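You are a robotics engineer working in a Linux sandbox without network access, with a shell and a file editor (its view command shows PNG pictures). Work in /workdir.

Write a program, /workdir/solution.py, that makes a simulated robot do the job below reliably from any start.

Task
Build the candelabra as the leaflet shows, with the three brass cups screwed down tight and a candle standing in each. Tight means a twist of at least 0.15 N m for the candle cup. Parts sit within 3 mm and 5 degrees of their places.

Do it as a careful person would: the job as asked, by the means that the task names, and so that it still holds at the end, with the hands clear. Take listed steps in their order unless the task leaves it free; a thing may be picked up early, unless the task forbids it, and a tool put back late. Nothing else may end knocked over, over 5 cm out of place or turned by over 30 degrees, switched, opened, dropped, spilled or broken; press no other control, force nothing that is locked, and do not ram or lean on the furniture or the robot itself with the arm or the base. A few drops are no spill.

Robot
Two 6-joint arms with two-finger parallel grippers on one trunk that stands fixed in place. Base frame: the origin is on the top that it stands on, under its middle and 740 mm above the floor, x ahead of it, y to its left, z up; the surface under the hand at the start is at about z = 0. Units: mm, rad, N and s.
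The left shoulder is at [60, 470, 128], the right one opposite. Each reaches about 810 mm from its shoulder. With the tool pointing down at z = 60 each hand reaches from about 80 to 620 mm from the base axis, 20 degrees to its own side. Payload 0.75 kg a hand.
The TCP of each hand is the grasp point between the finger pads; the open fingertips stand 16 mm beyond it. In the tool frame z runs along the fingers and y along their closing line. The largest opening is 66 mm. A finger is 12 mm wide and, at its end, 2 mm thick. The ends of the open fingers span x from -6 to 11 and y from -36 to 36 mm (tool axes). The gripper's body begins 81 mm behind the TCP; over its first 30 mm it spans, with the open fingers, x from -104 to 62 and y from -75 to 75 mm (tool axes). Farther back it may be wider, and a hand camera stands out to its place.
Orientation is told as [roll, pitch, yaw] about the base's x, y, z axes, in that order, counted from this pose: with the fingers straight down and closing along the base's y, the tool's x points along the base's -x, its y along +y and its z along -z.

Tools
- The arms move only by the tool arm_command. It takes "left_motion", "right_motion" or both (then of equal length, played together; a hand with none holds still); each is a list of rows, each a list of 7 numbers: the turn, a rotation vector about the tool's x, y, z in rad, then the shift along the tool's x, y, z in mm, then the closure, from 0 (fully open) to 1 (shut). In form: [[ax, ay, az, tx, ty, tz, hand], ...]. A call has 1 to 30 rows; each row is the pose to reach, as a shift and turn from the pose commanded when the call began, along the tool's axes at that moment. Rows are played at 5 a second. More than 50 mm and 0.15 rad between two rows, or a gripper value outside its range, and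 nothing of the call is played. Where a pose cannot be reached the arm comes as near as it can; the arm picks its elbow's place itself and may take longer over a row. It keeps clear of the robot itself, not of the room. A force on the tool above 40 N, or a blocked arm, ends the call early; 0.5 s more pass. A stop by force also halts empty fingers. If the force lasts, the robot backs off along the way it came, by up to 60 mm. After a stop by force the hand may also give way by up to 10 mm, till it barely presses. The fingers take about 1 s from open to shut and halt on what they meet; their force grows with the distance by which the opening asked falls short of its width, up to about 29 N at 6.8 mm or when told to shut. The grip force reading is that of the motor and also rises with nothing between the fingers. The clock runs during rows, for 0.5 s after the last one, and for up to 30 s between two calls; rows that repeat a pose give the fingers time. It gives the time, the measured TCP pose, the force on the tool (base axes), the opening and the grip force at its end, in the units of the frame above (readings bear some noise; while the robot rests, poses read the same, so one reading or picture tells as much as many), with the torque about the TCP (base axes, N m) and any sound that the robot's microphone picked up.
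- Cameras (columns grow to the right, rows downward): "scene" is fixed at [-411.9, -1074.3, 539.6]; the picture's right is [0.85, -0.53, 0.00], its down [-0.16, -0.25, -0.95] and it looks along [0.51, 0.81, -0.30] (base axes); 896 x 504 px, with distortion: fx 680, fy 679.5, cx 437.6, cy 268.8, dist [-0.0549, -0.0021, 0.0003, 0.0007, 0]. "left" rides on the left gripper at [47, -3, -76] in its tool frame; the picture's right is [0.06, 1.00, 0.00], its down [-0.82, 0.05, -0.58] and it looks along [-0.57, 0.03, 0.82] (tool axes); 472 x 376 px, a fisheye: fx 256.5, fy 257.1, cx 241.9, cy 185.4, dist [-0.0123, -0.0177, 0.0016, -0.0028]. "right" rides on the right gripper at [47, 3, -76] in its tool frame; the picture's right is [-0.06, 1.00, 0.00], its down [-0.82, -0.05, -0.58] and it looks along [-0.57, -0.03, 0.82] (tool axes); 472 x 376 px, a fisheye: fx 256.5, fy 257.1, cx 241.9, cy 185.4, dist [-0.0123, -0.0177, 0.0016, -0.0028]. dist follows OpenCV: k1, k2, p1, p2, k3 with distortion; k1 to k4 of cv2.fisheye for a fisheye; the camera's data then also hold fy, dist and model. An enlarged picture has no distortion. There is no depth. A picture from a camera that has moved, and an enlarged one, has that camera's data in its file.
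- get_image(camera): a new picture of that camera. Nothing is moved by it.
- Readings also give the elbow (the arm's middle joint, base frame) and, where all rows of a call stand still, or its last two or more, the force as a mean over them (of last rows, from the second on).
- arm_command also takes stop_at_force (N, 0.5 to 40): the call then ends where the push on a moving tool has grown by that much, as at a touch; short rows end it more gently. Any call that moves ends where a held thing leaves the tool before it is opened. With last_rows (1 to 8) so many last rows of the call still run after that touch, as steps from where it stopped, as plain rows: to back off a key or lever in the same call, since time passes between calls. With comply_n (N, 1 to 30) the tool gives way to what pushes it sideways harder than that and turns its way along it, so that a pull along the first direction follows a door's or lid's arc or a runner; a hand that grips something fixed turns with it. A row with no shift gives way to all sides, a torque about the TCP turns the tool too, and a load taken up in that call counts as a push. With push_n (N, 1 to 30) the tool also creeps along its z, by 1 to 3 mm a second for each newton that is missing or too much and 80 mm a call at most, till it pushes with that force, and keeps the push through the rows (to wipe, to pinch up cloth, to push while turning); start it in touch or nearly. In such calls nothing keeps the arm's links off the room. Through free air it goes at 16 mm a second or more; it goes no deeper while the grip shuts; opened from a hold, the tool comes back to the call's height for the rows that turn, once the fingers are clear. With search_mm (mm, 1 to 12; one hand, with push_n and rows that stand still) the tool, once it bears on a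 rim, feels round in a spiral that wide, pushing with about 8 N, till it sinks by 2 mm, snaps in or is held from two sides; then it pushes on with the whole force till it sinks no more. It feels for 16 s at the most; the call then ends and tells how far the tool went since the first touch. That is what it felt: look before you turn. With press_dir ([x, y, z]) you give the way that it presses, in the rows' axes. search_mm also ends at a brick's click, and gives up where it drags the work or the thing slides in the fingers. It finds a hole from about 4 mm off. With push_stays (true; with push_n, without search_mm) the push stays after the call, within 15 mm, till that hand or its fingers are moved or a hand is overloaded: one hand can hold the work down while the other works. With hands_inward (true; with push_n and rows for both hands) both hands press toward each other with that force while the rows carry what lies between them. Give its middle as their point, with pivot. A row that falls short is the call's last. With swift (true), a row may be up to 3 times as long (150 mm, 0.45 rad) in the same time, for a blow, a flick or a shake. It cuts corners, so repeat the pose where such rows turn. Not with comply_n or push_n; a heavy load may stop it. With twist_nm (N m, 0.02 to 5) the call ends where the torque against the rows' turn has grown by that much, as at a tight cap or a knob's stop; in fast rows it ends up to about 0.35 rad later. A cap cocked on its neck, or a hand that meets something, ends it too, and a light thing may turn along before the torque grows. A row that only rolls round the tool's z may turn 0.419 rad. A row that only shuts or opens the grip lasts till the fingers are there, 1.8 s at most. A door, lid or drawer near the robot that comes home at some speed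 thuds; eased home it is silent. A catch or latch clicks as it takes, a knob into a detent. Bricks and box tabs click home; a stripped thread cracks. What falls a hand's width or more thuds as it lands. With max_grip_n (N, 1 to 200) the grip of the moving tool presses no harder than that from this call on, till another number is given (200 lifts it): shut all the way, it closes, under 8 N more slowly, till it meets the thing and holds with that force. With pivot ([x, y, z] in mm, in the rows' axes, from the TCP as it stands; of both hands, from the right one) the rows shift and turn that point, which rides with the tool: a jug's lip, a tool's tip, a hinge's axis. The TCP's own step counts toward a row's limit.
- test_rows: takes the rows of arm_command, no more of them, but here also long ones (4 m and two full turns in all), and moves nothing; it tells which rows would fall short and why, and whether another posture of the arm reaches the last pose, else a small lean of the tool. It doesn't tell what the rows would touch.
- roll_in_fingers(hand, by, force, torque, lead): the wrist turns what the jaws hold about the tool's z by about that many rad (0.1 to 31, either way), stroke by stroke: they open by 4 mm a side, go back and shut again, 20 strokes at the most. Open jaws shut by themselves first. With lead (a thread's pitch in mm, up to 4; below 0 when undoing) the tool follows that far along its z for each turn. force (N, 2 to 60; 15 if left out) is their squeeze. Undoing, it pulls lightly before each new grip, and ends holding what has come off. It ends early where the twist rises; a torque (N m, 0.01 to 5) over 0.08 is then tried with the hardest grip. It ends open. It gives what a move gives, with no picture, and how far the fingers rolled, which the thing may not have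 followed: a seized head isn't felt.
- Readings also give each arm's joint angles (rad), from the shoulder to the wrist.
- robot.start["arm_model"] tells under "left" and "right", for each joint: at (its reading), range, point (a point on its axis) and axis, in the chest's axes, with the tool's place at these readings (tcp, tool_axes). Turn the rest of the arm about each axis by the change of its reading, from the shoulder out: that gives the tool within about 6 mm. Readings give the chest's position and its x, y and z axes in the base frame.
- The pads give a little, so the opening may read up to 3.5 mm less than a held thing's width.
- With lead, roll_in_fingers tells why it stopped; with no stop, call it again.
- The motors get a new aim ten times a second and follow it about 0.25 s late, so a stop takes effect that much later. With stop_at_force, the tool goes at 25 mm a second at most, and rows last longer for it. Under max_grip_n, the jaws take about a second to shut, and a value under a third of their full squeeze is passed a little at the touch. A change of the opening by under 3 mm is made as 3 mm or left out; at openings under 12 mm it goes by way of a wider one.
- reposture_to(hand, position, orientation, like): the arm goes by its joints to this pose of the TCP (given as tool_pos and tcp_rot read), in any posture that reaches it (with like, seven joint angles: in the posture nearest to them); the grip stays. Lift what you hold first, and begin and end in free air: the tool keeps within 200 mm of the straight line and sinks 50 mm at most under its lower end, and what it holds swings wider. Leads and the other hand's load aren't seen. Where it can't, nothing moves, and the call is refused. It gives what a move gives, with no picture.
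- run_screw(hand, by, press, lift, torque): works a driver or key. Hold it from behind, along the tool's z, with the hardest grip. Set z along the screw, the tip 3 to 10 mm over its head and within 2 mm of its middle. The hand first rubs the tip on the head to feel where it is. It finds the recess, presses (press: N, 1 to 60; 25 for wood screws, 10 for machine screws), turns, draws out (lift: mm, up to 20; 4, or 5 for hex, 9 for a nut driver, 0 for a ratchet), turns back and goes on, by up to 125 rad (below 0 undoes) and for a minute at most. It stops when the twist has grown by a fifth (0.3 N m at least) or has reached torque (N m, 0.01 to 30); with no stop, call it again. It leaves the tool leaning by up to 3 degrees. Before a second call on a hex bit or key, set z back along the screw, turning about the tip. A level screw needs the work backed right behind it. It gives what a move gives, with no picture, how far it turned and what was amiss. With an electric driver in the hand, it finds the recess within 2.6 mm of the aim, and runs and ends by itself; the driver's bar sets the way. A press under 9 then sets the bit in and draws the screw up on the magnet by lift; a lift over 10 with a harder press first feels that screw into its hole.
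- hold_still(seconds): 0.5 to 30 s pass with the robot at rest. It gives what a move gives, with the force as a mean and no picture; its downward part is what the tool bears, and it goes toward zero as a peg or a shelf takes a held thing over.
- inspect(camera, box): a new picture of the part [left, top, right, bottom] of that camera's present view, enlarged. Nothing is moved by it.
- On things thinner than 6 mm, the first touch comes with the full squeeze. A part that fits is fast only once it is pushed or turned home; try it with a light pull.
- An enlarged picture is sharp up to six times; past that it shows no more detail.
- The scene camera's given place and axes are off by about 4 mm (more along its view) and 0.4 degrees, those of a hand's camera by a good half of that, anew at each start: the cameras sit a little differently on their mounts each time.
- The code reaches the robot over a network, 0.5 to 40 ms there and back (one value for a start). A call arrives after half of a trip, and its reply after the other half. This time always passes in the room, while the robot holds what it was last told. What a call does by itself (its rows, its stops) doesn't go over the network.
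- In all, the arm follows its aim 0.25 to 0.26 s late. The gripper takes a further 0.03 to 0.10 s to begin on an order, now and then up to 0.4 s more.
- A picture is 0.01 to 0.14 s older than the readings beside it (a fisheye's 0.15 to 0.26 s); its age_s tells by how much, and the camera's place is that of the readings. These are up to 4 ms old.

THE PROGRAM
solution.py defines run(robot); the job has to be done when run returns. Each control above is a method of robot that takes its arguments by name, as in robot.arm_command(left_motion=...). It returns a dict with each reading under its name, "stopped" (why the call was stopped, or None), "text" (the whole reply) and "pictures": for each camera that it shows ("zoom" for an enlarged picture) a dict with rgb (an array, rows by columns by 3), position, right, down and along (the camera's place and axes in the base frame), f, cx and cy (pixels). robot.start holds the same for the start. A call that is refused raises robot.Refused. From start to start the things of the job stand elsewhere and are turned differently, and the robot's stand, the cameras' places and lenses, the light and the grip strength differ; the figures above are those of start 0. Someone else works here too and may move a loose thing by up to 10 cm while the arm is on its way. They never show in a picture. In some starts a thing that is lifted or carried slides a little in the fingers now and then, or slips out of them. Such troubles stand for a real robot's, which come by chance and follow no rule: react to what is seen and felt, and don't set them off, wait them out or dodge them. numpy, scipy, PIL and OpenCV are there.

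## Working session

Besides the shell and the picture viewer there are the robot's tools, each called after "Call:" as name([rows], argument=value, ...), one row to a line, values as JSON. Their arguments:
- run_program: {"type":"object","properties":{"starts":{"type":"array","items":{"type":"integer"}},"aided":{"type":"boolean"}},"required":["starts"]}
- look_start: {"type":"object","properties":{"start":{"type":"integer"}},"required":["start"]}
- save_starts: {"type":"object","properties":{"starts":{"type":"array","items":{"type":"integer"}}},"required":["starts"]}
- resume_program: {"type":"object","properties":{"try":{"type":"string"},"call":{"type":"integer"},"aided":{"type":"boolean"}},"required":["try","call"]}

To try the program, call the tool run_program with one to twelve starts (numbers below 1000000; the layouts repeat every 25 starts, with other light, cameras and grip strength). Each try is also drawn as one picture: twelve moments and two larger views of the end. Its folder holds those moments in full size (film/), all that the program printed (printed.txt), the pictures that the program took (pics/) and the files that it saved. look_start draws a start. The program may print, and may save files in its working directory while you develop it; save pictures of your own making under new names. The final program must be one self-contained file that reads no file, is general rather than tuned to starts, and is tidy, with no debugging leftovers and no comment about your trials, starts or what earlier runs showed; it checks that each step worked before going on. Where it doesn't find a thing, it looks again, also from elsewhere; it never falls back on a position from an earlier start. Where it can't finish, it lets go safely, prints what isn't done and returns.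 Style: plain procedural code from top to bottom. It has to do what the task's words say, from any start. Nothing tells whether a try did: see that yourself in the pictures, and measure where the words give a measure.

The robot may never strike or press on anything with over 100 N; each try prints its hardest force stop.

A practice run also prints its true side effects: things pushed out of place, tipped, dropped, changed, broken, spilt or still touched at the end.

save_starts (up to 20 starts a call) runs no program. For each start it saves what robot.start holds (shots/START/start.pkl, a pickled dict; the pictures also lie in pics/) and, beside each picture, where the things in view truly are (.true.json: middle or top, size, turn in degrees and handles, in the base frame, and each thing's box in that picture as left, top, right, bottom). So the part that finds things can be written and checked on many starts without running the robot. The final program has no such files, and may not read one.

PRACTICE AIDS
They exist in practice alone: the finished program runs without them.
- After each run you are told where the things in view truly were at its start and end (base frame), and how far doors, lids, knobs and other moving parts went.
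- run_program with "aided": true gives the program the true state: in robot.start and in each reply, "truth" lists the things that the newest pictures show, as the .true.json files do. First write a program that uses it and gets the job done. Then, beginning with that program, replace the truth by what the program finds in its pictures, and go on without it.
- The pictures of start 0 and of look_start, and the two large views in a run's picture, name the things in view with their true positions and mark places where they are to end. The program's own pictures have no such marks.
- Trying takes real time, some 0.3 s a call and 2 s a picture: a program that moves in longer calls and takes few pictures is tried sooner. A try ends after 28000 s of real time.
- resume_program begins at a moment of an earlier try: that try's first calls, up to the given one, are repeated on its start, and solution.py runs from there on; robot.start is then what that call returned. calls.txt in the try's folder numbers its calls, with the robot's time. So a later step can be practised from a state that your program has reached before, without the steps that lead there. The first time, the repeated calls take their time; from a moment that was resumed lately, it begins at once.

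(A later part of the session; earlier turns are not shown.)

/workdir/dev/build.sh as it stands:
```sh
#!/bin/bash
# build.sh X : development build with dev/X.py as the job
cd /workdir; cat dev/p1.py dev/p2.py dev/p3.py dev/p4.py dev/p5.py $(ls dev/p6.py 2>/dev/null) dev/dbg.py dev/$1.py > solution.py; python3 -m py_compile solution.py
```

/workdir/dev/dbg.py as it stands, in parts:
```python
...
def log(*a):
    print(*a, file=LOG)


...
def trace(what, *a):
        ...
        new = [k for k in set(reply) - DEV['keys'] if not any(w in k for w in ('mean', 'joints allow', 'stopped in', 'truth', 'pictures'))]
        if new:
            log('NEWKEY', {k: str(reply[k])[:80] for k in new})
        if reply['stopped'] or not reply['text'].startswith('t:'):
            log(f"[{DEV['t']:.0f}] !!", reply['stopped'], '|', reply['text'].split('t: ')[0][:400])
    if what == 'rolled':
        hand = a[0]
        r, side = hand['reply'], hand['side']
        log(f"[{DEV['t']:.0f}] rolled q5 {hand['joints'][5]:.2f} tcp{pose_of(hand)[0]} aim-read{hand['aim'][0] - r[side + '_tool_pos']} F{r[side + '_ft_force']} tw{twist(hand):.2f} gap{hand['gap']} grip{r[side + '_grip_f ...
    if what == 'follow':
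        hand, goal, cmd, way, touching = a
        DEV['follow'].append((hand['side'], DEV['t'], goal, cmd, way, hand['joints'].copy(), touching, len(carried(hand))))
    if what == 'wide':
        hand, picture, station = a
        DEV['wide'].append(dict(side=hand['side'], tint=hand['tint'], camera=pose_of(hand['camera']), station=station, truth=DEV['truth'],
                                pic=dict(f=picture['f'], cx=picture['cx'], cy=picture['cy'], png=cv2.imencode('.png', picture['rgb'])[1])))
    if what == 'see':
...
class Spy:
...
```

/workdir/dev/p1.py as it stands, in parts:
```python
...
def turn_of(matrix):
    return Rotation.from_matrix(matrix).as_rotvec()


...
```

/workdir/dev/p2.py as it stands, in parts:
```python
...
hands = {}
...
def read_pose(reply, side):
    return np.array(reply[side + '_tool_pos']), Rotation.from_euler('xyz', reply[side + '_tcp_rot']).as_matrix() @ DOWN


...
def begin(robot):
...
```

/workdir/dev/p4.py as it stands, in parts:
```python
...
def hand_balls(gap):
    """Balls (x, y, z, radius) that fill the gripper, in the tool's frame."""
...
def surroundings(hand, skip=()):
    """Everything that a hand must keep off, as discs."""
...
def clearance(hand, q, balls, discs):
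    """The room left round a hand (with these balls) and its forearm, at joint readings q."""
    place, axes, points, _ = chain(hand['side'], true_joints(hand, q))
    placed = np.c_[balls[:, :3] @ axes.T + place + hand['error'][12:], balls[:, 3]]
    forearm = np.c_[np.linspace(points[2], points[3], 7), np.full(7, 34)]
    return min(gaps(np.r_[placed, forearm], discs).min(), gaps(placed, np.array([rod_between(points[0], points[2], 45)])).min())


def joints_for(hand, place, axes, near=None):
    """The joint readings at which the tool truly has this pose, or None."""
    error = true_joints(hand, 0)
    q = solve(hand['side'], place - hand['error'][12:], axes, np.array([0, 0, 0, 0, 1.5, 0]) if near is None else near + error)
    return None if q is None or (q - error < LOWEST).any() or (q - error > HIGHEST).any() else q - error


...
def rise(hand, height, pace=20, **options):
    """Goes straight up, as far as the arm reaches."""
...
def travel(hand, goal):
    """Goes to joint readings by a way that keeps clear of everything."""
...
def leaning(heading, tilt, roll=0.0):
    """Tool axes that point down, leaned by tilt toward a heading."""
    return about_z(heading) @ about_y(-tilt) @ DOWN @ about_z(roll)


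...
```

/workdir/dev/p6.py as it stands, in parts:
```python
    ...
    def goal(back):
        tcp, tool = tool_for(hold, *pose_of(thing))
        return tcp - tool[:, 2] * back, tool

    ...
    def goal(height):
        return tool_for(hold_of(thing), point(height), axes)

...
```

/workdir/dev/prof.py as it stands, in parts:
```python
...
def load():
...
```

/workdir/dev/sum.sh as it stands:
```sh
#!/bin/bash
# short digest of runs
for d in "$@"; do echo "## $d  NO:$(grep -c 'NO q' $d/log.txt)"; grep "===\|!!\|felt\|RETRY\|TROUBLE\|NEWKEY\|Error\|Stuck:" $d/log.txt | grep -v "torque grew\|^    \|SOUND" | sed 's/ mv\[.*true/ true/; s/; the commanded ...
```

Call:
run_program(starts=[25,27,30,31,33,34,36,38,39,41,42,43], aided=true)

```text
start 25: the program ran to its end; ended at 506 s after 453 calls; force stops 11, the hardest at 52 N; side effects: cand cup is still touched; picture: runs/025_start25/film.png
truly, at the start (base frame, mm): candelabra foot middle [242.0, 92.0, 83.0], turned -114.0 degrees; china stem middle [195.0, -250.0, 50.0], turned 180.0 degrees; brass collar middle [204.0, -384.0, 19.0], turned -177.0 degrees; brass arm middle [270.0, -310.0, 42.0], turned -90.0 degrees; drip pan middle [219.0, 449.0, 19.0], turned -179.0 degrees; dinner candle middle [365.0, -285.0, 78.0], turned 180.0 degrees; drip pan middle [224.0, 374.0, 19.0], turned 176.0 degrees; dinner candle middle [365.0, -345.0, 78.0], turned 180.0 degrees; drip pan middle [215.0, 304.0, 19.0], turned 178.0 degrees; dinner candle middle [365.0, -405.0, 78.0], turned 180.0 degrees; candle cup middle [282.0, 435.0, 30.0], turned 180.0 degrees; candle cup middle [282.0, 350.0, 30.0], turned 180.0 degrees; candle cup middle [282.0, 265.0, 30.0], turned 180.0 degrees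; leaflet middle [441.0, 364.0, 133.0], turned -90.0 degrees
truly, at the end (base frame, mm): candelabra foot middle [261.0, 46.0, 83.0], turned -111.0 degrees; china stem middle [262.0, 46.0, 72.0], turned -125.0 degrees; brass collar middle [262.0, 46.0, 116.0], turned -39.0 degrees; brass arm middle [262.0, 46.0, 126.0], turned 25.0 degrees; drip pan middle [342.0, 84.0, 144.0], turned 33.0 degrees; dinner candle middle [365.0, -285.0, 78.0], turned 180.0 degrees; drip pan middle [180.0, 7.0, 144.0], turned 119.0 degrees; dinner candle middle [365.0, -345.0, 78.0], turned 180.0 degrees; drip pan middle [262.0, 46.0, 160.0], turned 111.0 degrees; dinner candle middle [365.0, -405.0, 78.0], turned 180.0 degrees; candle cup middle [282.0, 435.0, 30.0], turned 180.0 degrees; candle cup middle [282.0, 350.0, 30.0], turned 180.0 degrees; candle cup middle [261.0, 45.0, 180.0], turned 134.0 degrees; leaflet middle [441.0, 364.0, 133.0], turned -90.0 degrees
FAILED s_cup TypeError("twist() missing 1 required positional argument: 'count'")

start 27: the program ran to its end; ended at 478 s after 407 calls; force stops 0; side effects: cand cup is still touched; picture: runs/025_start27/film.png
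truly, at the start (base frame, mm): candelabra foot middle [281.0, 79.0, 83.0], turned -75.0 degrees; china stem middle [245.0, -250.0, 50.0], turned 180.0 degrees; brass collar middle [267.0, -345.0, 19.0], turned -164.0 degrees; brass arm middle [320.0, -310.0, 42.0], turned -90.0 degrees; drip pan middle [248.0, 435.0, 19.0], turned 180.0 degrees; dinner candle middle [415.0, -285.0, 78.0], turned 180.0 degrees; drip pan middle [248.0, 350.0, 19.0], turned 180.0 degrees; dinner candle middle [415.0, -345.0, 78.0], turned 180.0 degrees; drip pan middle [275.0, 271.0, 19.0], turned -178.0 degrees; dinner candle middle [415.0, -405.0, 78.0], turned 180.0 degrees; candle cup middle [332.0, 435.0, 30.0], turned 180.0 degrees; candle cup middle [332.0, 350.0, 30.0], turned 180.0 degrees; candle cup middle [332.0, 265.0, 30.0], turned 180.0 degrees; leaflet middle [662.0, 374.0, 133.0], turned -89.0 degrees
truly, at the end (base frame, mm): candelabra foot middle [260.0, 41.0, 83.0], turned -76.0 degrees; china stem middle [259.0, 41.0, 72.0], turned -56.0 degrees; brass collar middle [260.0, 41.0, 116.0], turned -63.0 degrees; brass arm middle [260.0, 41.0, 125.0], turned 24.0 degrees; drip pan middle [342.0, 77.0, 144.0], turned 34.0 degrees; dinner candle middle [415.0, -285.0, 78.0], turned 180.0 degrees; drip pan middle [178.0, 3.0, 144.0], turned 64.0 degrees; dinner candle middle [415.0, -345.0, 78.0], turned 180.0 degrees; drip pan middle [260.0, 41.0, 160.0], turned 46.0 degrees; dinner candle middle [415.0, -405.0, 78.0], turned 180.0 degrees; candle cup middle [332.0, 435.0, 30.0], turned 180.0 degrees; candle cup middle [332.0, 350.0, 30.0], turned 180.0 degrees; candle cup middle [260.0, 41.0, 179.0], turned 156.0 degrees
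FAILED s_cup TypeError("twist() missing 1 required positional argument: 'count'")

start 30: the program ran to its end; ended at 447 s after 385 calls; force stops 0; side effects: none; picture: runs/025_start30/film.png
truly, at the start (base frame, mm): candelabra foot middle [242.0, 139.0, 83.0], turned -84.0 degrees; china stem middle [195.0, -200.0, 50.0], turned 180.0 degrees; brass collar middle [193.0, -282.0, 19.0], turned 178.0 degrees; brass arm middle [270.0, -260.0, 42.0], turned -90.0 degrees; drip pan middle [198.0, 485.0, 19.0], turned 180.0 degrees; dinner candle middle [365.0, -235.0, 78.0], turned 180.0 degrees; drip pan middle [198.0, 400.0, 19.0], turned 180.0 degrees; dinner candle middle [365.0, -295.0, 78.0], turned 180.0 degrees; drip pan middle [198.0, 315.0, 19.0], turned 180.0 degrees; dinner candle middle [365.0, -355.0, 78.0], turned 180.0 degrees; candle cup middle [282.0, 485.0, 30.0], turned 180.0 degrees; candle cup middle [282.0, 400.0, 30.0], turned 180.0 degrees; candle cup middle [282.0, 315.0, 30.0], turned 180.0 degrees; leaflet middle [510.0, 407.0, 133.0], turned -91.0 degrees
truly, at the end (base frame, mm): candelabra foot middle [270.0, 49.0, 83.0], turned -84.0 degrees; china stem middle [271.0, 48.0, 72.0], turned -124.0 degrees; brass collar middle [271.0, 49.0, 116.0], turned -89.0 degrees; brass arm middle [270.0, 48.0, 125.0], turned 25.0 degrees; drip pan middle [198.0, 485.0, 19.0], turned 180.0 degrees; dinner candle middle [365.0, -235.0, 78.0], turned 180.0 degrees; drip pan middle [188.0, 10.0, 143.0], turned -136.0 degrees; dinner candle middle [365.0, -295.0, 78.0], turned 180.0 degrees; drip pan middle [271.0, 48.0, 160.0], turned 101.0 degrees; dinner candle middle [365.0, -355.0, 78.0], turned 180.0 degrees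; candle cup middle [282.0, 485.0, 30.0], turned 180.0 degrees; candle cup middle [282.0, 400.0, 30.0], turned 180.0 degrees; candle cup middle [282.0, 315.0, 30.0], turned 180.0 degrees; jar medallion middle [160.0, 700.0, 16.0], turned -90.0 degrees; leaflet middle [510.0, 407.0, 133.0], turned -91.0 degrees; leaflet middle [384.0, 850.0, 133.0], turned -90.0 degrees
FAILED s_pans Stuck('the hand does not get to the pan')

start 31: the program ran to its end; ended at 309 s after 255 calls; force stops 0; side effects: cand pan is still touched; picture: runs/025_start31/film.png
truly, at the start (base frame, mm): candelabra foot middle [246.0, 92.0, 83.0], turned -109.0 degrees; china stem middle [245.0, -250.0, 50.0], turned 180.0 degrees; brass collar middle [275.0, -328.0, 19.0], turned 174.0 degrees; brass arm middle [320.0, -310.0, 42.0], turned -90.0 degrees; drip pan middle [248.0, 435.0, 19.0], turned 180.0 degrees; dinner candle middle [415.0, -285.0, 78.0], turned 180.0 degrees; drip pan middle [248.0, 350.0, 19.0], turned 180.0 degrees; dinner candle middle [415.0, -345.0, 78.0], turned 180.0 degrees; drip pan middle [273.0, 266.0, 19.0], turned -178.0 degrees; dinner candle middle [415.0, -405.0, 78.0], turned 180.0 degrees; candle cup middle [332.0, 435.0, 30.0], turned 180.0 degrees; candle cup middle [332.0, 350.0, 30.0], turned 180.0 degrees; candle cup middle [332.0, 265.0, 30.0], turned 180.0 degrees; leaflet middle [655.0, 305.0, 133.0], turned -93.0 degrees
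truly, at the end (base frame, mm): candelabra foot middle [339.0, 28.0, 83.0], turned -108.0 degrees; china stem middle [339.0, 28.0, 72.0], turned -121.0 degrees; brass collar middle [340.0, 28.0, 116.0], turned -92.0 degrees; brass arm middle [340.0, 28.0, 125.0], turned 19.0 degrees; drip pan middle [248.0, 435.0, 19.0], turned 180.0 degrees; dinner candle middle [415.0, -285.0, 78.0], turned 180.0 degrees; drip pan middle [248.0, 350.0, 19.0], turned 180.0 degrees; dinner candle middle [415.0, -345.0, 78.0], turned 180.0 degrees; drip pan middle [251.0, 3.0, 204.0], turned 106.0 degrees; dinner candle middle [415.0, -405.0, 78.0], turned 180.0 degrees; candle cup middle [332.0, 435.0, 30.0], turned 180.0 degrees; candle cup middle [332.0, 350.0, 30.0], turned 180.0 degrees; candle cup middle [332.0, 265.0, 30.0], turned 180.0 degrees
FAILED s_pans Stuck('the foot is not where it was expected')

start 33: the program ran to its end; ended at 436 s after 371 calls; force stops 0; side effects: cand cup is still touched; picture: runs/025_start33/film.png
truly, at the start (base frame, mm): candelabra foot middle [314.0, 151.0, 83.0], turned -119.0 degrees; china stem middle [245.0, -200.0, 50.0], turned 180.0 degrees; brass collar middle [267.0, -316.0, 19.0], turned -174.0 degrees; brass arm middle [320.0, -260.0, 42.0], turned -90.0 degrees; drip pan middle [270.0, 472.0, 19.0], turned 179.0 degrees; dinner candle middle [415.0, -235.0, 78.0], turned 180.0 degrees; drip pan middle [272.0, 384.0, 19.0], turned -175.0 degrees; dinner candle middle [415.0, -295.0, 78.0], turned 180.0 degrees; drip pan middle [248.0, 315.0, 19.0], turned 180.0 degrees; dinner candle middle [415.0, -355.0, 78.0], turned 180.0 degrees; candle cup middle [332.0, 485.0, 30.0], turned 180.0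 degrees; candle cup middle [332.0, 400.0, 30.0], turned 180.0 degrees; candle cup middle [332.0, 315.0, 30.0], turned 180.0 degrees; leaflet middle [617.0, 386.0, 133.0], turned -100.0 degrees
truly, at the end (base frame, mm): candelabra foot middle [275.0, 46.0, 83.0], turned -122.0 degrees; china stem middle [274.0, 46.0, 72.0], turned -129.0 degrees; brass collar middle [275.0, 46.0, 116.0], turned -62.0 degrees; brass arm middle [275.0, 46.0, 125.0], turned 24.0 degrees; drip pan middle [358.0, 83.0, 144.0], turned 155.0 degrees; dinner candle middle [415.0, -235.0, 78.0], turned 180.0 degrees; drip pan middle [193.0, 9.0, 144.0], turned -158.0 degrees; dinner candle middle [415.0, -295.0, 78.0], turned 180.0 degrees; drip pan middle [275.0, 45.0, 160.0], turned 132.0 degrees; dinner candle middle [415.0, -355.0, 78.0], turned 180.0 degrees; candle cup middle [332.0, 485.0, 30.0], turned 180.0 degrees; candle cup middle [332.0, 400.0, 30.0], turned 180.0 degrees; candle cup middle [275.0, 46.0, 179.0], turned 144.0 degrees
FAILED s_cup TypeError("twist() missing 1 required positional argument: 'count'")

start 34: the program ran to its end; ended at 438 s after 369 calls; force stops 0; side effects: cand cup is still touched; picture: runs/025_start34/film.png
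truly, at the start (base frame, mm): candelabra foot middle [276.0, 135.0, 83.0], turned -90.0 degrees; china stem middle [245.0, -250.0, 50.0], turned 180.0 degrees; brass collar middle [258.0, -346.0, 19.0], turned 178.0 degrees; brass arm middle [320.0, -310.0, 42.0], turned -90.0 degrees; drip pan middle [248.0, 435.0, 19.0], turned 180.0 degrees; dinner candle middle [415.0, -285.0, 78.0], turned 180.0 degrees; drip pan middle [248.0, 350.0, 19.0], turned 180.0 degrees; dinner candle middle [415.0, -345.0, 78.0], turned 180.0 degrees; drip pan middle [273.0, 259.0, 19.0], turned 175.0 degrees; dinner candle middle [415.0, -405.0, 78.0], turned 180.0 degrees; candle cup middle [332.0, 435.0, 30.0], turned 180.0 degrees; candle cup middle [332.0, 350.0, 30.0], turned 180.0 degrees; candle cup middle [332.0, 265.0, 30.0], turned 180.0 degrees; leaflet middle [622.0, 244.0, 133.0], turned -86.0 degrees
truly, at the end (base frame, mm): candelabra foot middle [258.0, 49.0, 83.0], turned -100.0 degrees; china stem middle [258.0, 49.0, 72.0], turned 102.0 degrees; brass collar middle [257.0, 49.0, 116.0], turned -51.0 degrees; brass arm middle [257.0, 49.0, 125.0], turned 27.0 degrees; drip pan middle [337.0, 91.0, 144.0], turned -134.0 degrees; dinner candle middle [415.0, -285.0, 78.0], turned 180.0 degrees; drip pan middle [177.0, 7.0, 144.0], turned -156.0 degrees; dinner candle middle [415.0, -345.0, 78.0], turned 180.0 degrees; drip pan middle [258.0, 48.0, 160.0], turned -175.0 degrees; dinner candle middle [415.0, -405.0, 78.0], turned 180.0 degrees; candle cup middle [332.0, 435.0, 30.0], turned 180.0 degrees; candle cup middle [332.0, 350.0, 30.0], turned 180.0 degrees; candle cup middle [258.0, 49.0, 179.0], turned 156.0 degrees; leaflet middle [622.0, 244.0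, 133.0], turned -86.0 degrees
FAILED s_cup TypeError("twist() missing 1 required positional argument: 'count'")

start 36: the program ran to its end; ended at 439 s after 402 calls; force stops 0; side effects: none; picture: runs/025_start36/film.png
truly, at the start (base frame, mm): candelabra foot middle [244.0, 145.0, 83.0], turned -66.0 degrees; china stem middle [195.0, -200.0, 50.0], turned 180.0 degrees; brass collar middle [225.0, -277.0, 19.0], turned -170.0 degrees; brass arm middle [270.0, -260.0, 42.0], turned -90.0 degrees; drip pan middle [198.0, 485.0, 19.0], turned 180.0 degrees; dinner candle middle [365.0, -235.0, 78.0], turned 180.0 degrees; drip pan middle [198.0, 400.0, 19.0], turned 180.0 degrees; dinner candle middle [365.0, -295.0, 78.0], turned 180.0 degrees; drip pan middle [198.0, 315.0, 19.0], turned 180.0 degrees; dinner candle middle [365.0, -355.0, 78.0], turned 180.0 degrees; candle cup middle [282.0, 485.0, 30.0], turned 180.0 degrees; candle cup middle [282.0, 400.0, 30.0], turned 180.0 degrees; candle cup middle [282.0, 315.0, 30.0], turned 180.0 degrees; leaflet middle [543.0, 374.0, 133.0], turned -107.0 degrees
truly, at the end (base frame, mm): candelabra foot middle [254.0, 36.0, 83.0], turned -44.0 degrees; china stem middle [254.0, 36.0, 72.0], turned 135.0 degrees; brass collar middle [254.0, 36.0, 116.0], turned -83.0 degrees; brass arm middle [253.0, 36.0, 125.0], turned -155.0 degrees; drip pan middle [198.0, 485.0, 19.0], turned 180.0 degrees; dinner candle middle [365.0, -235.0, 78.0], turned 180.0 degrees; drip pan middle [335.0, 73.0, 143.0], turned 56.0 degrees; dinner candle middle [365.0, -295.0, 78.0], turned 180.0 degrees; drip pan middle [254.0, 35.0, 160.0], turned 89.0 degrees; dinner candle middle [365.0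, -355.0, 78.0], turned 180.0 degrees; candle cup middle [282.0, 485.0, 30.0], turned 180.0 degrees; candle cup middle [282.0, 400.0, 30.0], turned 180.0 degrees; candle cup middle [282.0, 315.0, 30.0], turned 180.0 degrees; jar medallion middle [160.0, 700.0, 16.0], turned -90.0 degrees; brass bridge middle [70.0, 700.0, 24.0], turned -90.0 degrees; leaflet middle [543.0, 374.0, 133.0], turned -107.0 degrees
FAILED s_pans Stuck('the hand does not get to the pan')

start 38: the program ran to its end; ended at 424 s after 354 calls; force stops 0; side effects: cand cup is still touched; picture: runs/025_start38/film.png
truly, at the start (base frame, mm): candelabra foot middle [284.0, 79.0, 83.0], turned -64.0 degrees; china stem middle [245.0, -250.0, 50.0], turned 180.0 degrees; brass collar middle [257.0, -321.0, 19.0], turned -152.0 degrees; brass arm middle [320.0, -310.0, 42.0], turned -90.0 degrees; drip pan middle [275.0, 433.0, 19.0], turned -179.0 degrees; dinner candle middle [415.0, -285.0, 78.0], turned 180.0 degrees; drip pan middle [248.0, 350.0, 19.0], turned 180.0 degrees; dinner candle middle [415.0, -345.0, 78.0], turned 180.0 degrees; drip pan middle [271.0, 258.0, 19.0], turned -175.0 degrees; dinner candle middle [415.0, -405.0, 78.0], turned 180.0 degrees; candle cup middle [332.0, 435.0, 30.0], turned 180.0 degrees; candle cup middle [332.0, 350.0, 30.0], turned 180.0 degrees; candle cup middle [332.0, 265.0, 30.0], turned 180.0 degrees; leaflet middle [612.0, 296.0, 133.0], turned -84.0 degrees
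truly, at the end (base frame, mm): candelabra foot middle [267.0, 48.0, 83.0], turned -74.0 degrees; china stem middle [267.0, 48.0, 72.0], turned -112.0 degrees; brass collar middle [267.0, 48.0, 116.0], turned -46.0 degrees; brass arm middle [267.0, 47.0, 126.0], turned 25.0 degrees; drip pan middle [348.0, 85.0, 144.0], turned -134.0 degrees; dinner candle middle [415.0, -285.0, 78.0], turned 180.0 degrees; drip pan middle [186.0, 8.0, 144.0], turned -113.0 degrees; dinner candle middle [415.0, -345.0, 78.0], turned 180.0 degrees; drip pan middle [267.0, 47.0, 160.0], turned -93.0 degrees; dinner candle middle [415.0, -405.0, 78.0], turned 180.0 degrees; candle cup middle [332.0, 435.0, 30.0], turned 180.0 degrees; candle cup middle [332.0, 350.0, 30.0], turned 180.0 degrees; candle cup middle [268.0, 47.0, 180.0], turned 134.0 degrees; leaflet middle [612.0, 296.0, 133.0], turned -84.0 degrees
FAILED s_cup TypeError("twist() missing 1 required positional argument: 'count'")

start 39: the program ran to its end; ended at 438 s after 356 calls; force stops 0; side effects: cand cup is still touched; picture: runs/025_start39/film.png
truly, at the start (base frame, mm): candelabra foot middle [319.0, 138.0, 83.0], turned -58.0 degrees; china stem middle [245.0, -200.0, 50.0], turned 180.0 degrees; brass collar middle [242.0, -327.0, 19.0], turned 175.0 degrees; brass arm middle [320.0, -260.0, 42.0], turned -90.0 degrees; drip pan middle [248.0, 483.0, 19.0], turned 179.0 degrees; dinner candle middle [415.0, -235.0, 78.0], turned 180.0 degrees; drip pan middle [248.0, 400.0, 19.0], turned 180.0 degrees; dinner candle middle [415.0, -295.0, 78.0], turned 180.0 degrees; drip pan middle [267.0, 330.0, 19.0], turned 176.0 degrees; dinner candle middle [415.0, -355.0, 78.0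], turned 180.0 degrees; candle cup middle [332.0, 485.0, 30.0], turned 180.0 degrees; candle cup middle [332.0, 400.0, 30.0], turned 180.0 degrees; candle cup middle [332.0, 315.0, 30.0], turned 180.0 degrees; leaflet middle [593.0, 368.0, 133.0], turned -88.0 degrees
truly, at the end (base frame, mm): candelabra foot middle [253.0, 53.0, 83.0], turned -93.0 degrees; china stem middle [253.0, 54.0, 72.0], turned -55.0 degrees; brass collar middle [253.0, 54.0, 116.0], turned -60.0 degrees; brass arm middle [253.0, 53.0, 125.0], turned 25.0 degrees; drip pan middle [334.0, 90.0, 144.0], turned -124.0 degrees; dinner candle middle [415.0, -235.0, 78.0], turned 180.0 degrees; drip pan middle [172.0, 15.0, 144.0], turned 66.0 degrees; dinner candle middle [415.0, -295.0, 78.0], turned 180.0 degrees; drip pan middle [253.0, 53.0, 160.0], turned 96.0 degrees; dinner candle middle [415.0, -355.0, 78.0], turned 180.0 degrees; candle cup middle [332.0, 485.0, 30.0], turned 180.0 degrees; candle cup middle [332.0, 400.0, 30.0], turned 180.0 degrees; candle cup middle [253.0, 53.0, 179.0], turned 156.0 degrees
FAILED s_cup TypeError("twist() missing 1 required positional argument: 'count'")

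start 41: the program ran to its end; ended at 157 s after 197 calls; force stops 0; side effects: none; picture: runs/025_start41/film.png
truly, at the start (base frame, mm): candelabra foot middle [192.0, 183.0, 83.0], turned -103.0 degrees; china stem middle [195.0, -200.0, 50.0], turned 180.0 degrees; brass collar middle [197.0, -263.0, 19.0], turned 161.0 degrees; brass arm middle [270.0, -260.0, 42.0], turned -90.0 degrees; drip pan middle [198.0, 485.0, 19.0], turned 180.0 degrees; dinner candle middle [365.0, -235.0, 78.0], turned 180.0 degrees; drip pan middle [198.0, 400.0, 19.0], turned 180.0 degrees; dinner candle middle [365.0, -295.0, 78.0], turned 180.0 degrees; drip pan middle [198.0, 313.0, 19.0], turned 179.0 degrees; dinner candle middle [365.0, -355.0, 78.0], turned 180.0 degrees; candle cup middle [282.0, 485.0, 30.0], turned 180.0 degrees; candle cup middle [282.0, 400.0, 30.0], turned 180.0 degrees; candle cup middle [282.0, 315.0, 30.0], turned 180.0 degrees; leaflet middle [475.0, 351.0, 133.0], turned -103.0 degrees
truly, at the end (base frame, mm): candelabra foot middle [217.0, 109.0, 83.0], turned -73.0 degrees; china stem middle [195.0, -200.0, 50.0], turned 180.0 degrees; brass collar middle [197.0, -263.0, 19.0], turned 161.0 degrees; brass arm middle [270.0, -260.0, 42.0], turned -90.0 degrees; drip pan middle [198.0, 485.0, 19.0], turned 180.0 degrees; dinner candle middle [365.0, -235.0, 78.0], turned 180.0 degrees; drip pan middle [198.0, 400.0, 19.0], turned 180.0 degrees; dinner candle middle [365.0, -295.0, 78.0], turned 180.0 degrees; drip pan middle [198.0, 313.0, 19.0], turned 179.0 degrees; dinner candle middle [365.0, -355.0, 78.0], turned 180.0 degrees; candle cup middle [282.0, 485.0, 30.0], turned 180.0 degrees; candle cup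 middle [282.0, 400.0, 30.0], turned 180.0 degrees; candle cup middle [282.0, 315.0, 30.0], turned 180.0 degrees; leaflet middle [475.0, 351.0, 133.0], turned -103.0 degrees; jar medallion middle [160.0, 700.0, 16.0], turned -90.0 degrees
FAILED s_find Stuck('a candle was not found')

start 42: the program ran to its end; ended at 456 s after 409 calls; force stops 0; side effects: none; picture: runs/025_start42/film.png
truly, at the start (base frame, mm): candelabra foot middle [207.0, 119.0, 83.0], turned -96.0 degrees; china stem middle [195.0, -200.0, 50.0], turned 180.0 degrees; brass collar middle [211.0, -328.0, 19.0], turned 168.0 degrees; brass arm middle [270.0, -260.0, 42.0], turned -90.0 degrees; drip pan middle [198.0, 485.0, 19.0], turned 180.0 degrees; dinner candle middle [365.0, -235.0, 78.0], turned 180.0 degrees; drip pan middle [198.0, 400.0, 19.0], turned 180.0 degrees; dinner candle middle [365.0, -295.0, 78.0], turned 180.0 degrees; drip pan middle [198.0, 315.0, 19.0], turned 180.0 degrees; dinner candle middle [365.0, -355.0, 78.0], turned 180.0 degrees; candle cup middle [282.0, 485.0, 30.0], turned 180.0 degrees; candle cup middle [282.0, 400.0, 30.0], turned 180.0 degrees; candle cup middle [282.0, 315.0, 30.0], turned 180.0 degrees; leaflet middle [559.0, 374.0, 133.0], turned -106.0 degrees
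truly, at the end (base frame, mm): candelabra foot middle [267.0, 42.0, 83.0], turned -61.0 degrees; china stem middle [267.0, 42.0, 72.0], turned -67.0 degrees; brass collar middle [267.0, 42.0, 116.0], turned -68.0 degrees; brass arm middle [267.0, 42.0, 125.0], turned -152.0 degrees; drip pan middle [198.0, 485.0, 19.0], turned 180.0 degrees; dinner candle middle [365.0, -235.0, 78.0], turned 180.0 degrees; drip pan middle [345.0, 84.0, 143.0], turned 78.0 degrees; dinner candle middle [365.0, -295.0, 78.0], turned 180.0 degrees; drip pan middle [267.0, 41.0, 160.0], turned 93.0 degrees; dinner candle middle [365.0, -355.0, 78.0], turned 180.0 degrees; candle cup middle [282.0, 485.0, 30.0], turned 180.0 degrees; candle cup middle [282.0, 400.0, 30.0], turned 180.0 degrees; candle cup middle [282.0, 315.0, 30.0], turned 180.0 degrees; leaflet middle [559.0, 374.0, 133.0], turned -106.0 degrees; leaflet middle [384.0, 850.0, 133.0], turned -90.0 degrees
FAILED s_pans Stuck('the hand does not get to the pan')

start 43: the program ran to its end; ended at 457 s after 401 calls; force stops 0; side effects: cand cup is still touched; picture: runs/025_start43/film.png
truly, at the start (base frame, mm): candelabra foot middle [245.0, 116.0, 83.0], turned -85.0 degrees; china stem middle [245.0, -250.0, 50.0], turned 180.0 degrees; brass collar middle [266.0, -315.0, 19.0], turned 155.0 degrees; brass arm middle [320.0, -310.0, 42.0], turned -90.0 degrees; drip pan middle [270.0, 446.0, 19.0], turned -180.0 degrees; dinner candle middle [415.0, -285.0, 78.0], turned 180.0 degrees; drip pan middle [264.0, 373.0, 19.0], turned 179.0 degrees; dinner candle middle [415.0, -345.0, 78.0], turned 180.0 degrees; drip pan middle [270.0, 294.0, 19.0], turned -174.0 degrees; dinner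 candle middle [415.0, -405.0, 78.0], turned 180.0 degrees; candle cup middle [332.0, 435.0, 30.0], turned 180.0 degrees; candle cup middle [332.0, 350.0, 30.0], turned 180.0 degrees; candle cup middle [332.0, 265.0, 30.0], turned 180.0 degrees; leaflet middle [610.0, 294.0, 133.0], turned -75.0 degrees
truly, at the end (base frame, mm): candelabra foot middle [264.0, 44.0, 83.0], turned -83.0 degrees; china stem middle [264.0, 44.0, 72.0], turned 90.0 degrees; brass collar middle [265.0, 44.0, 116.0], turned -87.0 degrees; brass arm middle [265.0, 44.0, 125.0], turned 28.0 degrees; drip pan middle [344.0, 86.0, 144.0], turned 87.0 degrees; dinner candle middle [415.0, -285.0, 78.0], turned 180.0 degrees; drip pan middle [186.0, 1.0, 144.0], turned 78.0 degrees; dinner candle middle [415.0, -345.0, 78.0], turned 180.0 degrees; drip pan middle [265.0, 44.0, 160.0], turned -61.0 degrees; dinner candle middle [415.0, -405.0, 78.0], turned 180.0 degrees; candle cup middle [332.0, 435.0, 30.0], turned 180.0 degrees; candle cup middle [332.0, 350.0, 30.0], turned 180.0 degrees; candle cup middle [264.0, 43.0, 179.0], turned 157.0 degrees; leaflet middle [610.0, 294.0, 133.0], turned -75.0 degrees
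FAILED s_cup TypeError("twist() missing 1 required positional argument: 'count'")
```

```bash
cd /workdir; sed -i 's/tw{twist(hand):.2f}/tw{twist(hand, 1):.2f}/' dev/dbg.py
for s in 25 27 31 33 34 38 39 41 43; do dev/sum.sh runs/025_start$s | grep -v "^$\|Error" | cut -c1-150 | uniq | head -14; done
```

```text
## runs/025_start25  NO:28
s_find:1.1 s_stack:119.2 NEWKEY {'right hand out of reach, approached as far as the arm can': "row 3 (row 3: the arm would meet the robot's body; shor
NEWKEY {'right hand out of reach, approached as far as the arm can': "row 1 (row 1: the arm would meet the robot's body; short by 
s_pans:266.1 NEWKEY {'stops so far': '1, the hardest at 43 N'}
[315] !! stopped in row 1 (left hand): the force on the tool passed its limit at 43 N (the readings are from after the stop) | 
NEWKEY {'stops so far': '1, the hardest at 43 N'}
NEWKEY {'stops so far': '2, the hardest at 50 N'}
[318] !! stopped in row 2 (left hand): the force on the tool passed its limit at 50 N (the readings are from after the stop) | 
NEWKEY {'stops so far': '2, the hardest at 50 N'}
NEWKEY {'stops so far': '3, the hardest at 50 N'}
[321] !! stopped in row 2 (left hand): the force on the tool passed its limit at 40 N (the readings are from after the stop) | 
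NEWKEY {'stops so far': '3, the hardest at 50 N'}
NEWKEY {'stops so far': '4, the hardest at 52 N'}
[324] !! stopped in row 2 (left hand): the force on the tool passed its limit at 52 N (the readings are from after the stop) | 
## runs/025_start27  NO:3
s_find:1.1 s_stack:116.9 s_pans:253.4 [284] RETRY
[298] RETRY
[312] RETRY
[326] RETRY
## runs/025_start31  NO:22
s_find:1.1 s_stack:131.8 [258] RETRY
s_pans:287.6 <run_path>.Stuck: the foot is not where it was expected
## runs/025_start33  NO:6
s_find:1.1 s_stack:116.4 [241] RETRY
[252] RETRY
## runs/025_start34  NO:14
s_find:1.1 s_stack:118.6 [177] TROUBLE the collar is not between the pads
## runs/025_start38  NO:5
s_find:1.1 s_stack:118.8 [236] RETRY
## runs/025_start39  NO:7
s_find:1.1 [60] TROUBLE the foot is not where it was expected
## runs/025_start41  NO:122
s_find:1.1 <run_path>.Stuck: a candle was not found
## runs/025_start43  NO:17
s_find:1.1 s_stack:123.7 [206] RETRY
s_pans:273.8 [281] TROUBLE the pan is not where it was expected
```

```bash
cd /workdir; grep -v "^  File\|^    [a-z~]" runs/025_start30/log.txt | grep -B14 -m1 TROUBLE | sed 's/ mv\[.*\] d/ d/' | cut -c1-230; echo; grep -A22 "grip foot" runs/025_start41/log.txt | sed 's/ mv\[.*\] d/ d/' | cut -c1-150
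```

```text
NEWKEY {'left hand out of reach, approached as far as the arm can': "row 1 (row 1: the arm would meet the robot's body; short by 6.0 mm and 0.0 rad)"}
[362]  see#143 l pan ok q0.88 s0 sh1.0 d129 err[-8.8 -2.5 -1.8] true[198.0, 485.0, 19.0] tilt0 yaw180.0
[362]    home [ -0.1  -0.3 -31.7] [-0.1 -0.1 -0.2]
NEWKEY {'left hand out of reach, approached as far as the arm can': "row 1 (row 1: the arm would meet the robot's body; short by 6.0 mm and 0.0 rad)"}
[363]    home [  0.3  -0.4 -31.6] [-0.   0.  -0.2]
NEWKEY {'left hand out of reach, approached as far as the arm can': "row 1 (row 1: the arm would meet the robot's body; short by 6.0 mm and 0.0 rad)"}
[364]    home [  0.1  -0.5 -31.6] [-0.   0.  -0.2]
NEWKEY {'left hand out of reach, approached as far as the arm can': "row 1 (row 1: the arm would meet the robot's body; short by 5.0 mm and 0.0 rad)"}
[365]    home [  0.2  -0.5 -31.6] [-0.   0.  -0.2]
NEWKEY {'left hand out of reach, approached as far as the arm can': "row 1 (row 1: the arm would meet the robot's body; short by 6.0 mm and 0.0 rad)"}
[366]    home [  0.2  -0.5 -31.5] [-0.   0.  -0.2]
NEWKEY {'left hand out of reach, approached as far as the arm can': "row 1 (row 1: the arm would meet the robot's body; short by 6.0 mm and 0.0 rad)"}
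[366]    home [  0.2  -0.5 -31.5] [-0.   0.  -0.2]
NEWKEY {'left hand out of reach, approached as far as the arm can': "row 1 (row 1: the arm would meet the robot's body; short by 6.0 mm and 0.0 rad)"}
[367] TROUBLE the hand does not get to the pan

[52] grip foot cost 1.9 11.459155902616466
[61]  see#23 l foot ok q0.85 s0 sh0.9 d258 err[ 4.9  3.3 -0. ] true[192.0, 183.0, 83.0] tilt0 yaw-103.0
[61]    home [  2.8  -5.3 -31. ] [-0.  -0.3  0.1]
[64]    home [-0.7  1.4 -1.3] [-0.3 -0.3 -0.2]
[64]  see#24 l foot ok q0.82 s0 sh0.8 d227 err[ 4.8  3.3 -0. ] true[192.0, 183.0, 83.0] tilt0 yaw-103.0
[64]    home [  1.8  -4.  -28.3] [-0.2 -0.3 -0.2]
[66]    home [-0.1  0.4  0.1] [ 0.1 -0.  -0.2]
[66]  see#25 l foot ok q0.86 s0 sh0.9 d198 err[ 4.8  3.2 -0. ] true[192.0, 183.0, 83.0] tilt0 yaw-103.0
[66]    home [-0.9 -0.3  0.4] [ 0.1 -0.1 -0.1]
[68] gap 7.5 32.9
[68]  see#26 l foot ok q0.82 s0 sh0.9 d198 err[ 5.4  3.8 -0.3] true[192.0, 183.0, 83.0] tilt0 yaw-103.0
[68] hold [ 0.2  0.5 -0.6] [-0.1  0.  -0.1]
[71]  see#27 l foot ok q0.82 s0 sh0.9 d199 err[4.7 4.5 0.1] true[191.0, 187.0, 108.0] tilt1 yaw-104.0
[71] hold [-1.8  0.3 -0.2] [ 0.  -0.9 -0.1]
[74]    home [-0.4 -1.5 -5.3] [ 0.9  0.5 -0. ]
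[75]    home [0.1 0.1 1.2] [0.  0.  0.1]
[80]  see#28 l foot ok q0.81 s0 sh0.9 d251 err[7.6 3.7 0. ] true[254.0, 39.0, 83.0] tilt0 yaw-72.0
[89]  see#29 r foot ok q0.48 s11 sh1.0 d315 err[ 44.3 -65.5   0. ] true[217.0, 109.0, 83.0] tilt0 yaw-73.0
[92]  see#30 r foot ok q0.55 s15 sh1.0 d293 err[ 45.2 -62.    0. ] true[217.0, 109.0, 83.0] tilt0 yaw-73.0
[95]  see#31 r foot NO q0.18 s3 sh1.0 d290 err[ 48.8 -57.5   0. ] true[217.0, 109.0, 83.0] tilt0 yaw-73.0
[100] try stem 1.25 at [ 204. -250.   -4.]
[100]  see#32 r stem ok q0.61 s6 sh1.0 d399 err[  8.9 -50.4 -16.4] true[195.0, -200.0, 50.0] tilt0 yaw180.0
[100] try arm 0.64 at [ 272. -322.   40.]
```

```bash
cd /workdir; f() { sed 's/ mv\[.*\] d/ d/; s/; the commanded pose is now the measured one//; s/ sh[01]\.[0-9]//; s/ (the readings.*//' | cut -c1-$1; }; echo 34; grep -B9 -A6 -m1 TROUBLE runs/025_start34/log.txt | grep -v home | f 120; echo 43; grep -B4 -A9 -m1 TROUBLE runs/025_start43/log.txt | f 120; echo 25; grep -v NEWKEY runs/025_start25/log.txt | grep -B9 -A1 -m1 "passed its limit" | f 130; echo 27; grep "^\[2[789]" runs/025_start27/log.txt | grep -v "home\|hold" | tail -24 | head -20 | f 120
```

```text
34
[166]  see#64 r collar ok q0.96 s1 d155 err[ 4.3 -5.9 -0.4] true[258.0, -346.0, 19.0] tilt0 yaw178.0
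[168]  see#65 r collar ok q0.96 s1 d124 err[ 4.1 -5.8 -0.3] true[258.0, -346.0, 19.0] tilt0 yaw178.0
[170]  see#66 r collar ok q0.95 s0 d99 err[ 4.  -5.7 -0.3] true[258.0, -346.0, 19.0] tilt0 yaw178.0
[177] gap 37.8 21.5
[177] TROUBLE the collar is not between the pads
[184]  see#67 r arm ok q0.73 s0 d445 err[ 4.1 -6.1 -0.2] true[320.0, -310.0, 42.0] tilt0 yaw-90.0
[184]  see#68 r candle ok q0.93 s2 d490 err[ 4.1 -7.5  0.5] true[415.0, -345.0, 78.0] tilt0 yaw180.0
[184] try collar 0.44 at [ 236. -217.   13.]
[184]  see#69 r collar NO q0.06 s2 d445 err[-22.2 128.8   0.6] true[258.0, -346.0, 19.0] tilt0 yaw178.0
[184]  see#70 r collar NO q0.07 s2 d443 err[-22.2 128.8   0.6] true[258.0, -346.0, 19.0] tilt0 yaw178.0
[184] try collar 0.40 at [ 222. -228.   28.]
43
[281]    home [0.1 1.  0.5] [-0.   0.1  0.3]
[281]  see#118 l pan NO q0.01 s0 d125 err[ 23.4 -22.   -1. ] true[247.0, 314.0, 19.0] tilt0 yaw-174.0
[281]  see#119 l pan NO q0.01 s0 d125 err[ 23.4 -22.   -1. ] true[247.0, 314.0, 19.0] tilt0 yaw-174.0
[281]  see#120 l pan NO q0.30 s12 d112 err[ 23.4 -22.   -1. ] true[247.0, 314.0, 19.0] tilt0 yaw-174.0
[281] TROUBLE the pan is not where it was expected
[289]  see#121 l pan ok q0.84 s1 d468 err[ 0.5 -2.6 -0.9] true[270.0, 446.0, 19.0] tilt1 yaw-180.0
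[289]  see#122 l cup ok q0.81 s7 d456 err[-0.7 -2.2  2.4] true[332.0, 265.0, 30.0] tilt0 yaw180.0
[289]  see#123 l cup NO q0.44 s1 d463 err[-0.6 -2.8  1. ] true[332.0, 350.0, 30.0] tilt0 yaw180.0
[289]  see#124 l cup ok q0.83 s3 d470 err[-1.9 -3.6  4.1] true[332.0, 435.0, 30.0] tilt0 yaw180.0
[289]  see#125 l pan ok q0.87 s0 d448 err[-0.9 -2.7 -1.1] true[264.0, 373.0, 19.0] tilt0 yaw179.0
[289] try pan 1.20 at [247. 312.  12.]
[289]  see#126 l pan ok q0.89 s0 d438 err[-0.  -1.8 -0.3] true[247.0, 314.0, 19.0] tilt0 yaw-174.0
[289] grip pan cost 1.3 0.0
[296]  see#127 l pan ok q0.94 s0 d156 err[ 0.1 -2.1 -1.1] true[247.0, 314.0, 19.0] tilt0 yaw-174.0
25
[303]  see#114 l pan ok q0.92 s1 d143 err[ 1.5 -1.8 -0.4] true[260.0, 46.0, 160.0] tilt0 yaw111.0
[303] placed pan [ 0.1 -0.4 -0.5] [ 0.  -0.1]
[303] grip pan cost 2.0 0.0
[309]  see#115 l pan ok q0.90 s0 d161 err[ 3.1 -1.7 -1.2] true[224.0, 374.0, 19.0] tilt0 yaw176.0
[309]    home [ -2.   -1.1 -33.2] [ 0.3 -0.2 -0. ]
[312]    home [-0.2  1.5 -0.1] [ 0.1 -0.3  0. ]
[312]  see#116 l pan ok q0.90 s0 d129 err[ 3.3 -1.8 -1.3] true[224.0, 374.0, 19.0] tilt0 yaw176.0
[312]    home [ -0.2   2.  -28.2] [ 0.  -0.3  0. ]
[314]    home [-0.2  0.5 -4.2] [-0.4 -0.2 -1. ]
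[315] !! stopped in row 1 (left hand): the force on the tool passed its limit at 43 N
[315]    home [-0.3  0.7 -4.2] [-0.4 -0.4 -1.6]
27
[284]   offset [ 0.4 -0.8 -3.1] [ 0.6 -0.8] [-5.0, 10.2, 5.0]
[284] RETRY
[287]   offset [-0.2  0.5 13.7] [-0.3  1.5] [5.7, -10.7, 1.4]
[287]  see#112 l foot ok q0.89 s0 d123 err[1.7 0.5 0. ] true[259.0, 41.0, 83.0] tilt0 yaw-76.0
[287]  see#113 l pan ok q0.90 s0 d100 err[ 1.4  0.5 -1. ] true[259.0, 41.0, 187.0] tilt1 yaw48.0
[287]   offset [ 0.1 -0.4 13.5] [-0.3  1.3] [5.7, -10.7, 1.4]
[289]   offset [-1.6  2.8 13.8] [0. 1.] [-3.1, 5.5, -4.5]
[290]   offset [-1.2  1.6 14.7] [-0.1  1.2] [-0.7, 1.0, -1.0]
[290]   offset [-1.2  1.6 14.7] [-0.1  1.2] [-0.7, 1.0, -1.0]
[290]   offset [-1.2  1.6 14.7] [-0.1  1.2] [-0.7, 1.0, -1.0]
[291]   offset [-0.5 -0.6  5.7] [0.4 0.5] [-2.6, 5.6, -0.5]
[291]  see#114 l foot ok q0.89 s0 d115 err[1.7 0.5 0. ] true[259.0, 41.0, 83.0] tilt0 yaw-76.0
[291]  see#115 l pan ok q0.88 s0 d100 err[ 1.   0.5 -1.1] true[259.0, 40.0, 179.0] tilt1 yaw48.0
[291]   offset [-0.4 -1.4  5.4] [0.3 0.5] [-2.6, 5.6, -0.5]
[293]   offset [-1.   1.1  6.6] [0.4 0.2] [-1.3, 3.5, -2.8]
[294]   offset [-0.7  0.2  6.6] [0.3 0.3] [0.3, -1.0, -1.4]
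[294]   offset [-0.5 -0.1  6.6] [0.3 0.4] [1.7, -2.1, -1.1]
[295]   offset [-0.5 -0.1  6.7] [0.3 0.4] [0.5, -2.1, -0.3]
[296]   offset [-0.5 -0.   6.7] [0.3 0.4] [4.1, -8.0, 2.4]
[297]   offset [-0.7  0.4  6.8] [0.3 0.3] [-0.9, 2.6, -3.7]
```

```bash
cd /workdir; python3 - <<'E'
import pickle,cv2,numpy as np
ims=[]
for r,k in (('025_start25',1),('025_start34',2)):
    w=pickle.load(open(f'runs/{r}/dev.pkl','rb'))['wide'][k]
    im=cv2.imdecode(w['pic']['png'],1)[::-1,::-1,::-1]
    ims.append(cv2.resize(im,(600,600),interpolation=cv2.INTER_CUBIC))
a=np.hstack(ims)
b=np.hstack([cv2.resize(cv2.imread(f),(400,400)) for f in ('runs/025_start25/v116.jpg','runs/025_start34/v064.jpg','runs/025_start34/v066.jpg')])
cv2.imwrite('dev/a.png',np.vstack([a,b]))
E
```

```text
(no output)
```

View /workdir/dev/a.png

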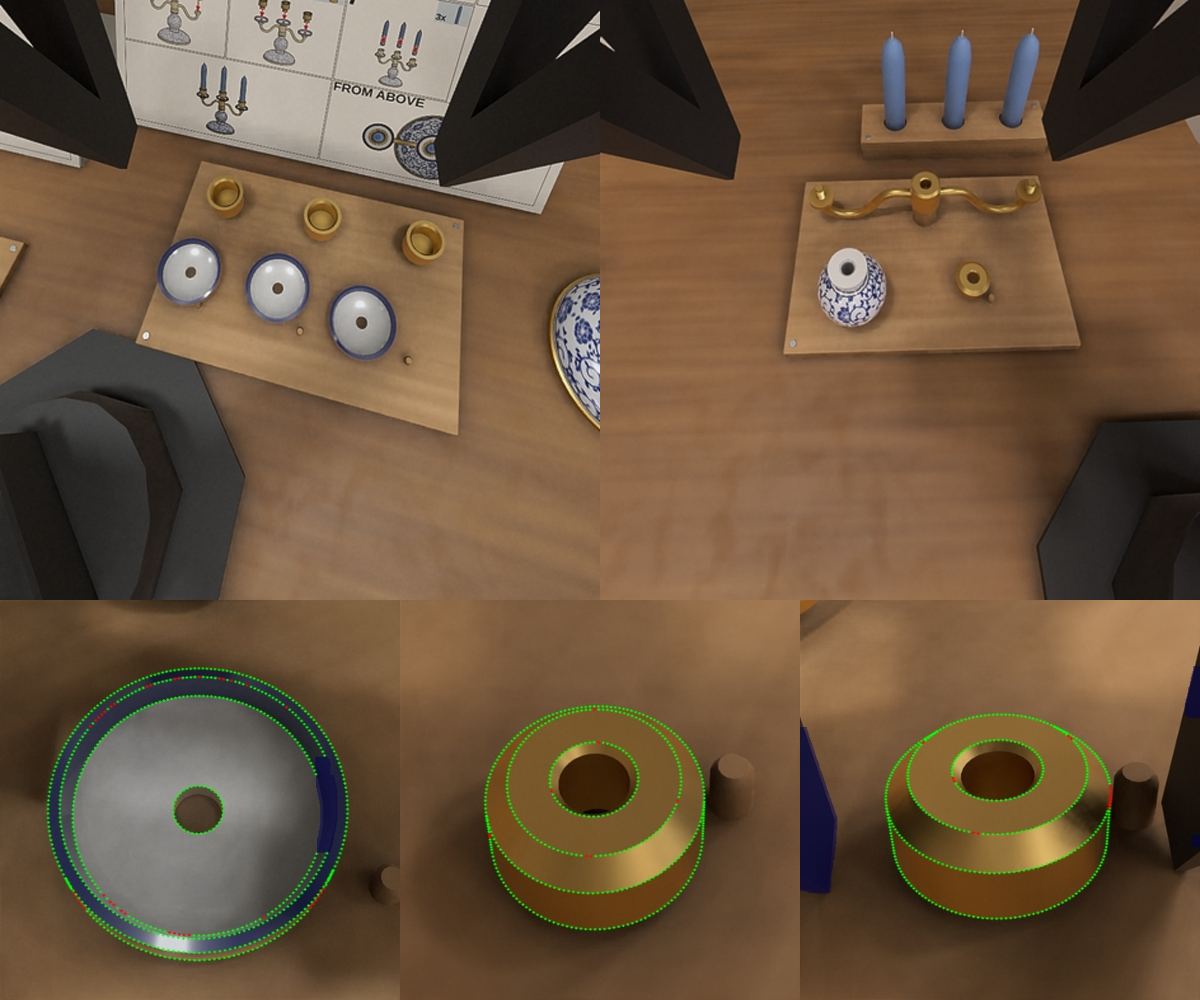

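```bash
cd /workdir
grep "foot" runs/025_start31/log.txt | grep see | tail -7 | sed 's/ mv\[.*\] d/ d/' | cut -c1-130
cat > dev/x5.py <<'E'


def run(robot):
    begin(Spy(robot))
    left = hands['left']
    rise(left, 100)
    travel(left, joints_for(left, np.array([230.0, 470, 160]), leaning(0, 0)))
    place, axes = read_pose(left['reply'], 'left')
    first = True
    for x in (170, 185, 198, 215, 230):
        for tilt in (0, -0.2, -0.4):
            out = ''
            for roll_by in np.arange(-2.8, 2.9, 0.4):
                a = leaning(0, tilt, roll_by)
                p = np.array([x, 485, 33.0])
                rows = [[*map(float, turn_of(axes.T @ a)), *map(float, axes.T @ (p - a[:, 2] * b - place)), 0.0] for b in (130, 60, 0)]
                r = robot.test_rows(left_motion=rows)
                if first or (x == 198 and tilt == 0 and abs(roll_by) < 0.1):
                    log({k: v for k, v in r.items() if k != 'truth'})
                first = False
                q = joints_for(left, p, a)
                c = clearance(left, q, hand_balls(66)[hand_balls(66)[:, 2] < -5], surroundings(left)[1:]) if q is not None else -99
                out += f" {'X' if 'body' in r['text'] else 's' if 'short' in r['text'] else '.'}{c:3.0f}"
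            log(x, tilt, out)
E
bash dev/build.sh x5
```

```text
[264]  see#112 r foot ok q0.69 s0 sh0.7 d116 err[-69.5  20.3  -0. ] true[339.0, 28.0, 83.0] tilt0 yaw-108.0
[272]  see#115 r foot ok q0.71 s0 sh0.5 d108 err[-69.4  20.4  -0. ] true[339.0, 28.0, 83.0] tilt0 yaw-108.0
[281]  see#117 r foot ok q0.82 s0 sh0.8 d248 err[-69.3  20.5  -0. ] true[339.0, 28.0, 83.0] tilt0 yaw-108.0
[307]  see#126 l foot NO q0.05 s0 sh0.8 d275 err[-69.5  20.4  -0. ] true[339.0, 28.0, 83.0] tilt0 yaw-108.0
[307]  see#128 l foot NO q0.04 s0 sh0.9 d130 err[-69.5  20.4  -0. ] true[339.0, 28.0, 83.0] tilt0 yaw-108.0
[307]  see#129 l foot NO q0.08 s2 sh0.8 d131 err[-69.5  20.4  -0. ] true[339.0, 28.0, 83.0] tilt0 yaw-108.0
[307]  see#130 l foot NO q0.07 s2 sh1.0 d131 err[-69.5  20.4  -0. ] true[339.0, 28.0, 83.0] tilt0 yaw-108.0
```

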